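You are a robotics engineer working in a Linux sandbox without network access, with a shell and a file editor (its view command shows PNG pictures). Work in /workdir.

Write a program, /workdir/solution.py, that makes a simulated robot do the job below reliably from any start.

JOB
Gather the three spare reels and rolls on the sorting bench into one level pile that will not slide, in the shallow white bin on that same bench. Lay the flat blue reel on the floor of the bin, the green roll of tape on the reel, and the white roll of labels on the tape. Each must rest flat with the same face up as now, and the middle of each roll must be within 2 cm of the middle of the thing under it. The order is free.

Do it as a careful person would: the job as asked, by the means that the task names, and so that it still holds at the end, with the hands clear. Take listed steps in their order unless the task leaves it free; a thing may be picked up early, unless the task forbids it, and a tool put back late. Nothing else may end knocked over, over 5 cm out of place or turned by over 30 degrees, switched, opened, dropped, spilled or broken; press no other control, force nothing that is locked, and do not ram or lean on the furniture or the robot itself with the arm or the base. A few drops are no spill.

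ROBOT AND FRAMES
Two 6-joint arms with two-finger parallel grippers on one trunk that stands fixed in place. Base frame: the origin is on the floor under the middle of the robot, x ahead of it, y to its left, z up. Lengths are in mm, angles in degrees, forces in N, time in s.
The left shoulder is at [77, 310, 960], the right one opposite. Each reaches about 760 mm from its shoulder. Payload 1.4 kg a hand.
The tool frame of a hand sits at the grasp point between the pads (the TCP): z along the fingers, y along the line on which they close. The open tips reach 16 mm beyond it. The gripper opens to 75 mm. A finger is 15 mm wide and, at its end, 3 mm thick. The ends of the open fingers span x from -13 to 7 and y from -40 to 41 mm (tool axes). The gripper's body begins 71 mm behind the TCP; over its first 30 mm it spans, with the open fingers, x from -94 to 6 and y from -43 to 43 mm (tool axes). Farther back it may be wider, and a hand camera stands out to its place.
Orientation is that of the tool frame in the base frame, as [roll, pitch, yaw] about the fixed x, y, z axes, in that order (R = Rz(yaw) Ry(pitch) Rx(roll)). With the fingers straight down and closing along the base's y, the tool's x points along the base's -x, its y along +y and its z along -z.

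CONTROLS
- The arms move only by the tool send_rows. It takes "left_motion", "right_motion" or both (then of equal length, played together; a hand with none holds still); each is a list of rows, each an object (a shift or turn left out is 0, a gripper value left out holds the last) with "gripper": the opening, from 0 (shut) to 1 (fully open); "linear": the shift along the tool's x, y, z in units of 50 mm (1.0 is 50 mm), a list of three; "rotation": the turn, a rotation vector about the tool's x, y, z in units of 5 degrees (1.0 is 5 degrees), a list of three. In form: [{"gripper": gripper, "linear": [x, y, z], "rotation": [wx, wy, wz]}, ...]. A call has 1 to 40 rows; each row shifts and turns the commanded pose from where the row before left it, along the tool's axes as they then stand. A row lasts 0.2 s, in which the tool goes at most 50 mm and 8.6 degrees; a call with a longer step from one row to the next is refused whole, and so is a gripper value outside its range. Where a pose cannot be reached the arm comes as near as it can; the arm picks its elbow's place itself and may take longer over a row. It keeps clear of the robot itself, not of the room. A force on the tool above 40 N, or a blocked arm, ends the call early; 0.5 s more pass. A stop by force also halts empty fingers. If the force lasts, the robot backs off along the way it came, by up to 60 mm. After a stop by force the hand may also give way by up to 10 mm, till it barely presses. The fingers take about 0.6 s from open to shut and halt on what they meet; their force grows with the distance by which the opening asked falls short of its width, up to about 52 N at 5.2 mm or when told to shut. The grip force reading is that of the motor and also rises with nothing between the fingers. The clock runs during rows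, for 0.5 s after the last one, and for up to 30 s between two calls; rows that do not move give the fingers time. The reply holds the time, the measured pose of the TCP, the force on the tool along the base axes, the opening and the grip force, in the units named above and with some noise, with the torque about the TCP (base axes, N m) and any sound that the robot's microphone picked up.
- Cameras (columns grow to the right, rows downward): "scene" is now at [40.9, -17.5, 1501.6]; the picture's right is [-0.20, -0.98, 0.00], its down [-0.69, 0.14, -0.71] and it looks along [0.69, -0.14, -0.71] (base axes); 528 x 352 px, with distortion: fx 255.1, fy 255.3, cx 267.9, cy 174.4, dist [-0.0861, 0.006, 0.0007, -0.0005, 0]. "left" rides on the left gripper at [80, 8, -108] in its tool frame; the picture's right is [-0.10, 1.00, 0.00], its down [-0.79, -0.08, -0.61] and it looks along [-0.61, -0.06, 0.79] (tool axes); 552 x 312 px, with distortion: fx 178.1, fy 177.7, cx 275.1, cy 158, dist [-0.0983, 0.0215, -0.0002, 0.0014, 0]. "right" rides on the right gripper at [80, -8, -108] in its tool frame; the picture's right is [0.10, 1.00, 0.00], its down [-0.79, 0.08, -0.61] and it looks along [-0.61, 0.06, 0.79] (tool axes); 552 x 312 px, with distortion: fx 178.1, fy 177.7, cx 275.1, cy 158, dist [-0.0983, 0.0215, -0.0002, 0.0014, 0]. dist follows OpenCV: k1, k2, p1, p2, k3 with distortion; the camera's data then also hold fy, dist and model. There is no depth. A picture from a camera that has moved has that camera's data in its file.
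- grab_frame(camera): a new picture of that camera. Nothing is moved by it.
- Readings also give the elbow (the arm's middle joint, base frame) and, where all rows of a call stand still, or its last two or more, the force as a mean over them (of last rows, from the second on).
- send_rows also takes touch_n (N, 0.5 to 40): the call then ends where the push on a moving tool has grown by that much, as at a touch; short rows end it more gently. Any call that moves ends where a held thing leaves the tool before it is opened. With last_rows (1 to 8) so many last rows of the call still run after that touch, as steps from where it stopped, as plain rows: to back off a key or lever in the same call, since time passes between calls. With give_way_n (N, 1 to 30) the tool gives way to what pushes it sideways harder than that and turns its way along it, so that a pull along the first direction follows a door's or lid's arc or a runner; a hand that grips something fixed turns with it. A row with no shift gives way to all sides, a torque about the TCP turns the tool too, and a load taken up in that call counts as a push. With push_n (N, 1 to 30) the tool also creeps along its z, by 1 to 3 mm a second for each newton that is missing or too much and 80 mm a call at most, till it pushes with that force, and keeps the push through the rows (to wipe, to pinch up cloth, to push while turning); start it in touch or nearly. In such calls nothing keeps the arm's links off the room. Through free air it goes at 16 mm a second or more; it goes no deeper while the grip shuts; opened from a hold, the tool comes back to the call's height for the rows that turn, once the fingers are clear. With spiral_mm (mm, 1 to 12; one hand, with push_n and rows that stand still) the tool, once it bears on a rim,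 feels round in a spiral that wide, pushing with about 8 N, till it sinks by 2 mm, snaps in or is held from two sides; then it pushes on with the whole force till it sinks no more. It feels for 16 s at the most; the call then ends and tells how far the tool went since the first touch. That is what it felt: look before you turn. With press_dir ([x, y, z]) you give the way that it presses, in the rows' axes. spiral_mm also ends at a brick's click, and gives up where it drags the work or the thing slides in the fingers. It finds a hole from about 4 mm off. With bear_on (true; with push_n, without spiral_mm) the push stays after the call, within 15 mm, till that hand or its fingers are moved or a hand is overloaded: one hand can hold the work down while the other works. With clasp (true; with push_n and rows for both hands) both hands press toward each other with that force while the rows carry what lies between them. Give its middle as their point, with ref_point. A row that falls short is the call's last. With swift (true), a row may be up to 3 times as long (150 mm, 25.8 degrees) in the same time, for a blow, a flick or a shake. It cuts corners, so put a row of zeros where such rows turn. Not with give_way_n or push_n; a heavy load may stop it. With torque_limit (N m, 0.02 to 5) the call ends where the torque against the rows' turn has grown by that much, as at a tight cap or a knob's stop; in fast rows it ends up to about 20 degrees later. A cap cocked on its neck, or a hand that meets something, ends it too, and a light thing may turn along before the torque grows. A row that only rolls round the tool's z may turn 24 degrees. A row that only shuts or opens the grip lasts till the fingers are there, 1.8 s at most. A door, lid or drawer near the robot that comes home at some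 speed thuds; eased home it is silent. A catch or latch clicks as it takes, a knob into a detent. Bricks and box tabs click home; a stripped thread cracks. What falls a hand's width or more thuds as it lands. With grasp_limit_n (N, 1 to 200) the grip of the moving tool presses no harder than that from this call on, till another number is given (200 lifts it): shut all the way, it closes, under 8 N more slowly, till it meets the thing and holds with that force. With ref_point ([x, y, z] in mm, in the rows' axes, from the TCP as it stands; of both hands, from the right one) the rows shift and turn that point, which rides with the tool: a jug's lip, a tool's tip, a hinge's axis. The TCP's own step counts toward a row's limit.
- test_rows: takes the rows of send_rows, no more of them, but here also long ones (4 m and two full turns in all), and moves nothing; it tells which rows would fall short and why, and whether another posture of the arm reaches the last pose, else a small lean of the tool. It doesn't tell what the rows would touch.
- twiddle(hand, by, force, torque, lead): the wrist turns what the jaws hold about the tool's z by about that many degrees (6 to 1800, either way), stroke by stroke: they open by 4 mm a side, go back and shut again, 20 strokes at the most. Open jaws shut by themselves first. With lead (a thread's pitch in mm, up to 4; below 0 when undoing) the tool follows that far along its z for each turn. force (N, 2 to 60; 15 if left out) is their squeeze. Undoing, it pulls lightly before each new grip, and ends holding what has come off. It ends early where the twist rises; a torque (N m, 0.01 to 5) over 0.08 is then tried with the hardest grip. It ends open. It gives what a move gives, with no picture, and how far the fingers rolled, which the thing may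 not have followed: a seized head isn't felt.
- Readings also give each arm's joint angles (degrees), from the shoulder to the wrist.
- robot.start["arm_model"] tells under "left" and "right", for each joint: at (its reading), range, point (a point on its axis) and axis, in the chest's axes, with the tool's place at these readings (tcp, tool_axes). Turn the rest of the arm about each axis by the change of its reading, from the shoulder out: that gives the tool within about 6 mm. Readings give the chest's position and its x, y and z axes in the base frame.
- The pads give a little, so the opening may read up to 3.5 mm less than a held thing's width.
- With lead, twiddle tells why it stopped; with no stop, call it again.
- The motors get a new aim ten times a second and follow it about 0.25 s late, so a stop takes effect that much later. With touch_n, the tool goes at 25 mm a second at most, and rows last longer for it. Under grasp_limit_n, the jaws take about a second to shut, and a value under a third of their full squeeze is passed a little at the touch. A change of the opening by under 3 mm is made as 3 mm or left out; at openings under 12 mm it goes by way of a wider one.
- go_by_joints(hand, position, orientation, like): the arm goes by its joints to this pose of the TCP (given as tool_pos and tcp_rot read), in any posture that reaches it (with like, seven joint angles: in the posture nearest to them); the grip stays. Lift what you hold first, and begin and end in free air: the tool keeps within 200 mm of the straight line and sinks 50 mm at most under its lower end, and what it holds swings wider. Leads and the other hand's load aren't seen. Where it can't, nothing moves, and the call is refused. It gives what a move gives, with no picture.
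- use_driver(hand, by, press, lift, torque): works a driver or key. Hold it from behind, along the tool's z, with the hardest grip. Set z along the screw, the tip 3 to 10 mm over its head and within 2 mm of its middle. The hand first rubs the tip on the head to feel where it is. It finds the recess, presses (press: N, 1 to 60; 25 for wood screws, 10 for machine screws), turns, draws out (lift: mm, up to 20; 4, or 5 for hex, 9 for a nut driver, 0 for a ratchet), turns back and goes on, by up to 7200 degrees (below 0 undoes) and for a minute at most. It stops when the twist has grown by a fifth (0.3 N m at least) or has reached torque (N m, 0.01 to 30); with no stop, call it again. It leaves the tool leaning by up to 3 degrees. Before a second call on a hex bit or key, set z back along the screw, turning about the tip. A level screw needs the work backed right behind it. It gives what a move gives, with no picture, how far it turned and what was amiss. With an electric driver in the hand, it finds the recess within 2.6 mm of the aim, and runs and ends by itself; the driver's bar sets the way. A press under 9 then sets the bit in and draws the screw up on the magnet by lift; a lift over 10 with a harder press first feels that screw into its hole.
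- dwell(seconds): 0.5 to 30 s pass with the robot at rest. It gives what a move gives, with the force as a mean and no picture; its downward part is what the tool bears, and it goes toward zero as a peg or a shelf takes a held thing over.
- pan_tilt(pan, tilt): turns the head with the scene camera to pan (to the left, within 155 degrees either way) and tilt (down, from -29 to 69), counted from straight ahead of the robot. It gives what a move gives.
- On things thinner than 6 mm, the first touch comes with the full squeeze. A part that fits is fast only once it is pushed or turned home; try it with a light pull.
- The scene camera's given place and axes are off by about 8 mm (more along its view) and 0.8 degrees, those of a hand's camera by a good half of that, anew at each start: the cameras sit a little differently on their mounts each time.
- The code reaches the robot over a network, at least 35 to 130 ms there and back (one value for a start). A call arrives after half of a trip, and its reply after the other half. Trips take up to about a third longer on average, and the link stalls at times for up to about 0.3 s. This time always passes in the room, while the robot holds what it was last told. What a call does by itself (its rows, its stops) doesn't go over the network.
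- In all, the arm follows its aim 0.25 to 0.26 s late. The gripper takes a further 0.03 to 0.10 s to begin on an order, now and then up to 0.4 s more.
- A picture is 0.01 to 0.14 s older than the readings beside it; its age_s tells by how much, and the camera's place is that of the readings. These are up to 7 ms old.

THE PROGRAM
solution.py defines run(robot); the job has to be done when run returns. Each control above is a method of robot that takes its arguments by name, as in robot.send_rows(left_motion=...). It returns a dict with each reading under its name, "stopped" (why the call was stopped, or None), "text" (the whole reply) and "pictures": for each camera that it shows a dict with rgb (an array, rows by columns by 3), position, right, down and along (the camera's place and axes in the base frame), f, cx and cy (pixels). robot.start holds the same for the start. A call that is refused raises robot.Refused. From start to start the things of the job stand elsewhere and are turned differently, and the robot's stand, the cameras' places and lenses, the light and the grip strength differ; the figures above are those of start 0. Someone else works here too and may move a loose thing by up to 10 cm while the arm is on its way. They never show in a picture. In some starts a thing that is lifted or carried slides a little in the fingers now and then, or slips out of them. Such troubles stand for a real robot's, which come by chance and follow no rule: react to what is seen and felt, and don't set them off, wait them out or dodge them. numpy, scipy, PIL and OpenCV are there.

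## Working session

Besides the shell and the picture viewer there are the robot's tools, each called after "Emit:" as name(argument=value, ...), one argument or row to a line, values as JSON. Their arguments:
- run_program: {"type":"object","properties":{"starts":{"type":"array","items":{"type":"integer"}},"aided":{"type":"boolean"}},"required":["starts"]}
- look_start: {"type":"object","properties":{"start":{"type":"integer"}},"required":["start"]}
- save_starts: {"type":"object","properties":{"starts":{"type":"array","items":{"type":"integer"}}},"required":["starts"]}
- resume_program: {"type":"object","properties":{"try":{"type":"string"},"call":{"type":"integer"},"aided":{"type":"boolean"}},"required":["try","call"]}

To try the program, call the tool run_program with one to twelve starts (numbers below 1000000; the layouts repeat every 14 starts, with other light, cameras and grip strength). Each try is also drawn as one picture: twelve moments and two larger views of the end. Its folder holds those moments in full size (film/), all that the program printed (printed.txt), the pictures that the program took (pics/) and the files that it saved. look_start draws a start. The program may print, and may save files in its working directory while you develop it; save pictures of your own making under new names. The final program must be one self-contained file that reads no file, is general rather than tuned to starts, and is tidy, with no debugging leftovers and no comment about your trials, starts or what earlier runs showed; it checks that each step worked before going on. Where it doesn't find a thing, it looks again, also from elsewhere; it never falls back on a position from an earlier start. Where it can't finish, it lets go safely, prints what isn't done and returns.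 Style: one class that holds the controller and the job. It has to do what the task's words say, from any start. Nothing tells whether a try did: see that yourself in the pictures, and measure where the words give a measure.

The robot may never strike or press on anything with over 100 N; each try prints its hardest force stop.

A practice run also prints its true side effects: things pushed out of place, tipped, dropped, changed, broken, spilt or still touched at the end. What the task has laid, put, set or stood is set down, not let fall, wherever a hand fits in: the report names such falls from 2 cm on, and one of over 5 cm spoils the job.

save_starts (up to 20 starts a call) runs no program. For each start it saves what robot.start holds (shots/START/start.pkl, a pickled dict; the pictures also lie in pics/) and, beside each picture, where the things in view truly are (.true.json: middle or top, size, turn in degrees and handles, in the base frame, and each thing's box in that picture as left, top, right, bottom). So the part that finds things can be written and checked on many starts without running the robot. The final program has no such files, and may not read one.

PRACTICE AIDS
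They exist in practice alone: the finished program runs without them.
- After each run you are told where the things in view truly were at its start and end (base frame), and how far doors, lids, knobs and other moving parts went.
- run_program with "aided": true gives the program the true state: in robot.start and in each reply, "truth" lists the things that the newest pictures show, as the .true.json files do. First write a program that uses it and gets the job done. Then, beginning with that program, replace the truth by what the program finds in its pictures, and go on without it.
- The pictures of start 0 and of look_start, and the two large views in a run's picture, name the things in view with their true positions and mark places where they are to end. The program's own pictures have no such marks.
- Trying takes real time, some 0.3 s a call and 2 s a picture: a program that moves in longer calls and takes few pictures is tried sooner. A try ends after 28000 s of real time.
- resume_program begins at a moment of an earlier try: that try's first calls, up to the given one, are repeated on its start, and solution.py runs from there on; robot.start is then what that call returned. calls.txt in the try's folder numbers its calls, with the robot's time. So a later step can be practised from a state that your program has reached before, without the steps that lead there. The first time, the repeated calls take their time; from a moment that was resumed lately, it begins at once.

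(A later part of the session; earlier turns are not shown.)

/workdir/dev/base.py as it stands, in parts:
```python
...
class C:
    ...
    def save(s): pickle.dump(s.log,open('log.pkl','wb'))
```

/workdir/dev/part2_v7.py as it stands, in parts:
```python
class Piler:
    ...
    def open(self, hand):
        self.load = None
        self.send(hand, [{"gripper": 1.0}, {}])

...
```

View /workdir/runs/027_start1064/film.png

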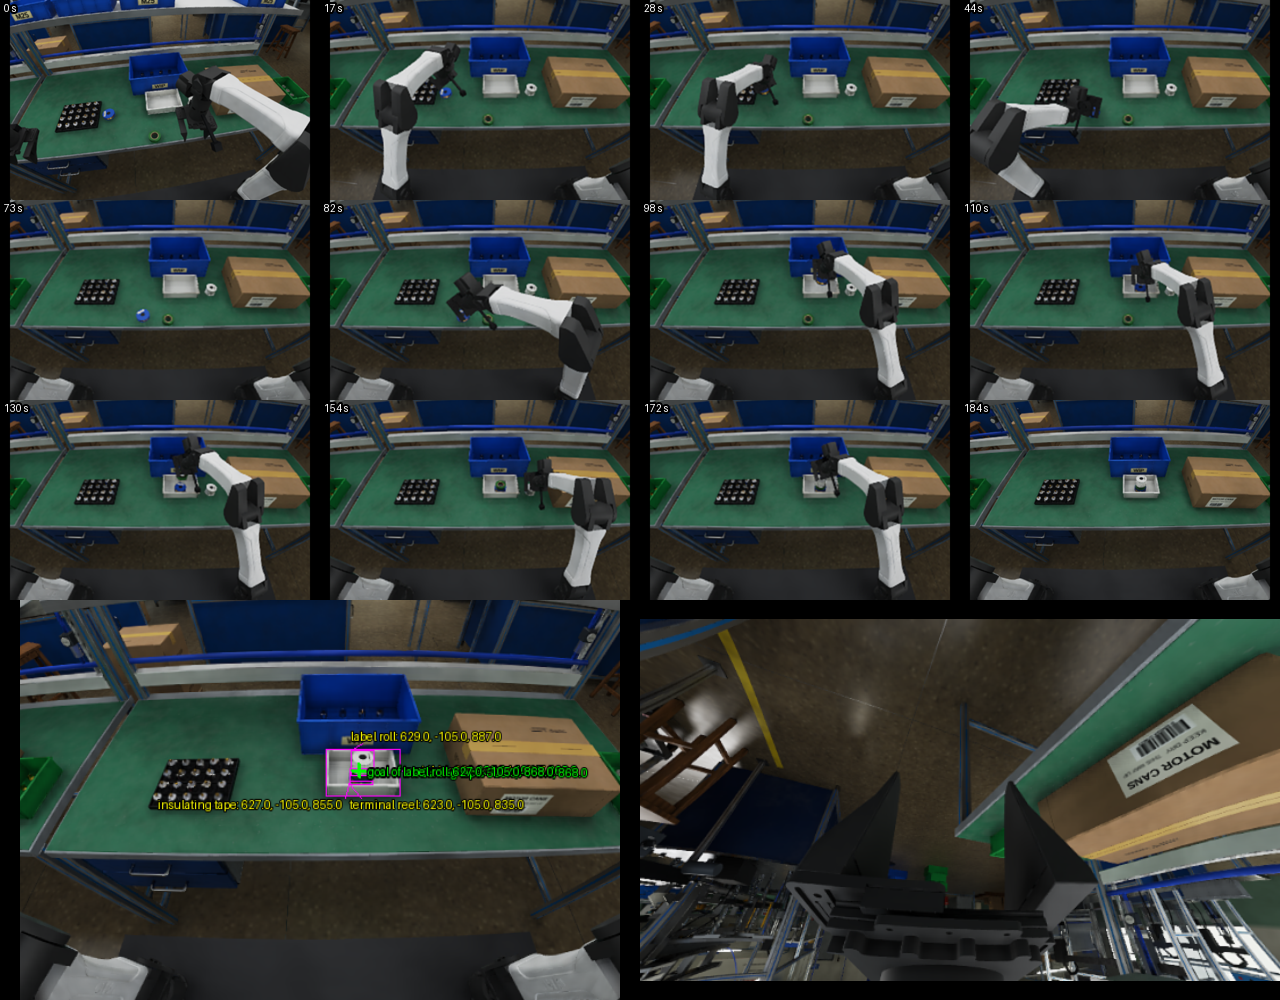

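```bash
cd /workdir; ls runs/027_start1064/pics/*.png | head -20; python3 - <<'E'
import glob
from PIL import Image,ImageDraw
fs=[f for f in sorted(glob.glob('runs/027_start1064/pics/*.png')) if '/000_' not in f][:15]
S=Image.new('RGB',(460*3,270*5))
for i,f in enumerate(fs):
    im=Image.open(f).convert('RGB')
    if 'scene' not in f: im=im.rotate(180)
    im=im.resize((460,270)); ImageDraw.Draw(im).text((4,4),f.split('/')[-1],fill='yellow'); S.paste(im,(460*(i%3),270*(i//3)))
S.save('/tmp/s.png')
E
```

```text
runs/027_start1064/pics/000_left.png
runs/027_start1064/pics/000_right.png
runs/027_start1064/pics/000_scene.png
runs/027_start1064/pics/005_scene.png
runs/027_start1064/pics/008_left.png
runs/027_start1064/pics/010_left.png
runs/027_start1064/pics/012_left.png
runs/027_start1064/pics/015_left.png
runs/027_start1064/pics/017_left.png
runs/027_start1064/pics/019_left.png
runs/027_start1064/pics/025_left.png
runs/027_start1064/pics/043_left.png
runs/027_start1064/pics/049_right.png
runs/027_start1064/pics/051_right.png
runs/027_start1064/pics/057_scene.png
runs/027_start1064/pics/060_right.png
runs/027_start1064/pics/062_right.png
runs/027_start1064/pics/064_right.png
runs/027_start1064/pics/068_right.png
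runs/027_start1064/pics/071_right.png
```

View /tmp/s.png

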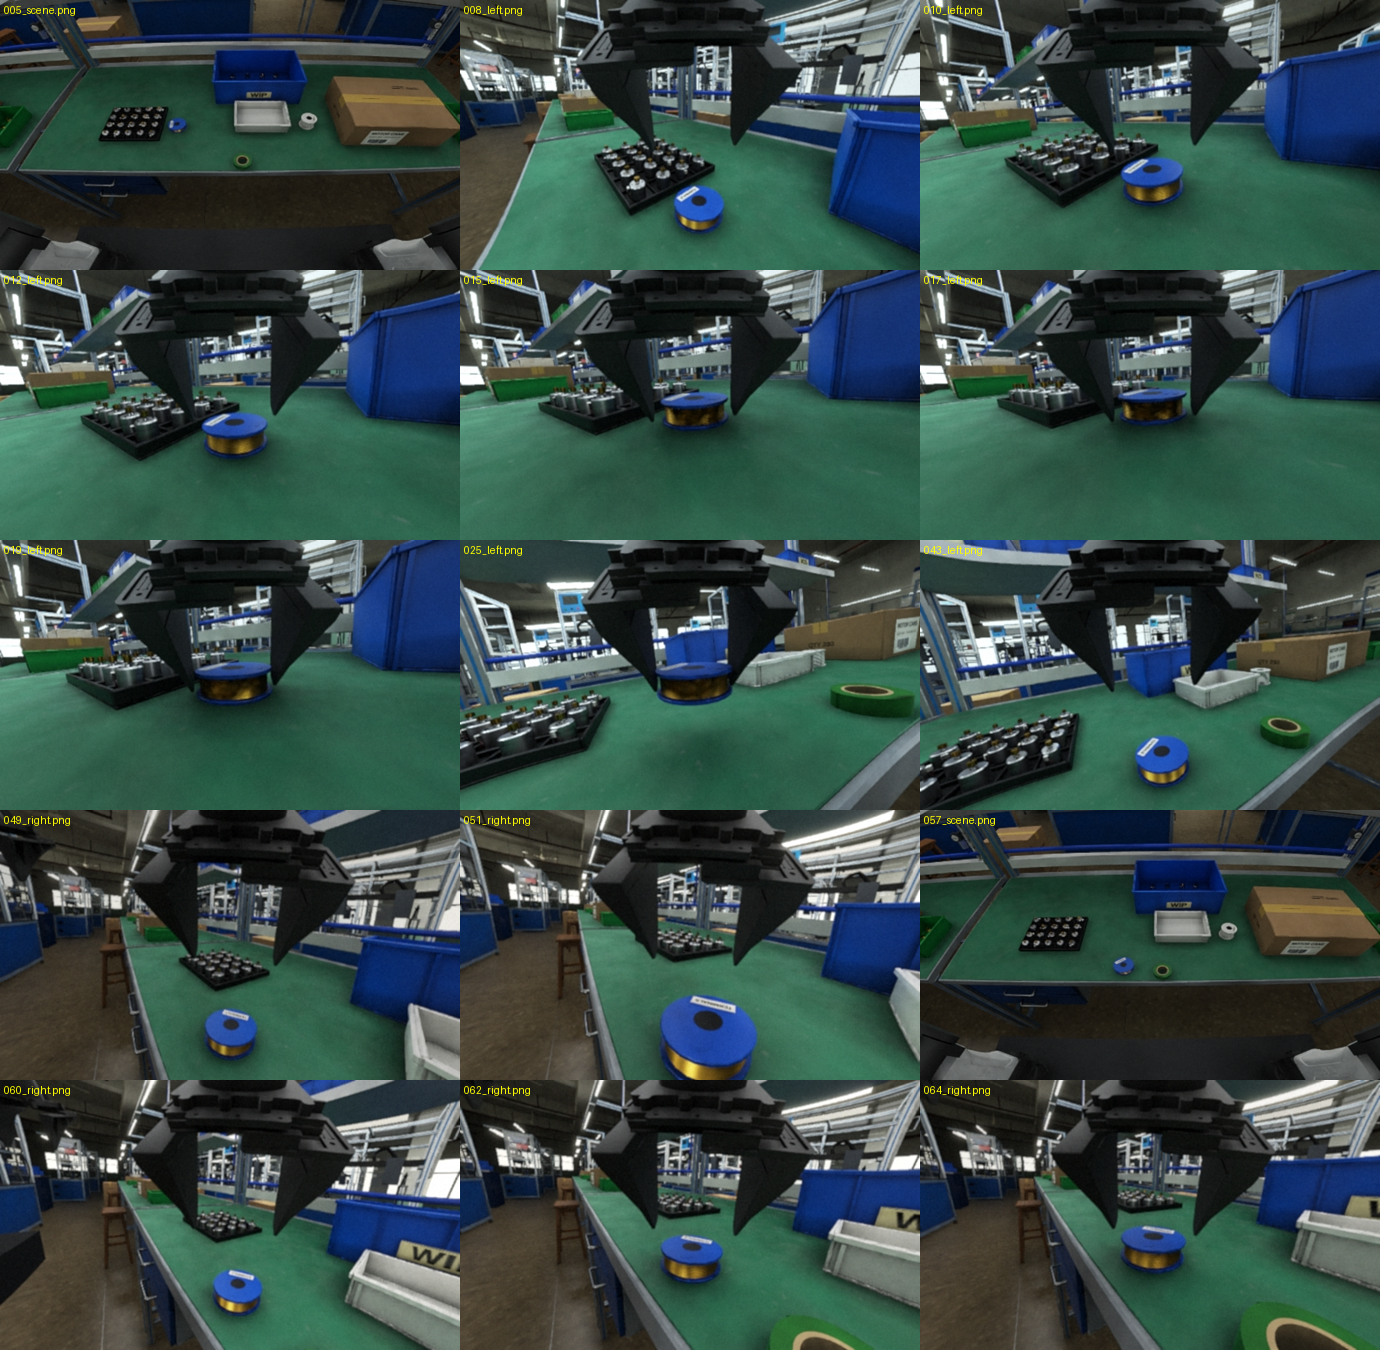

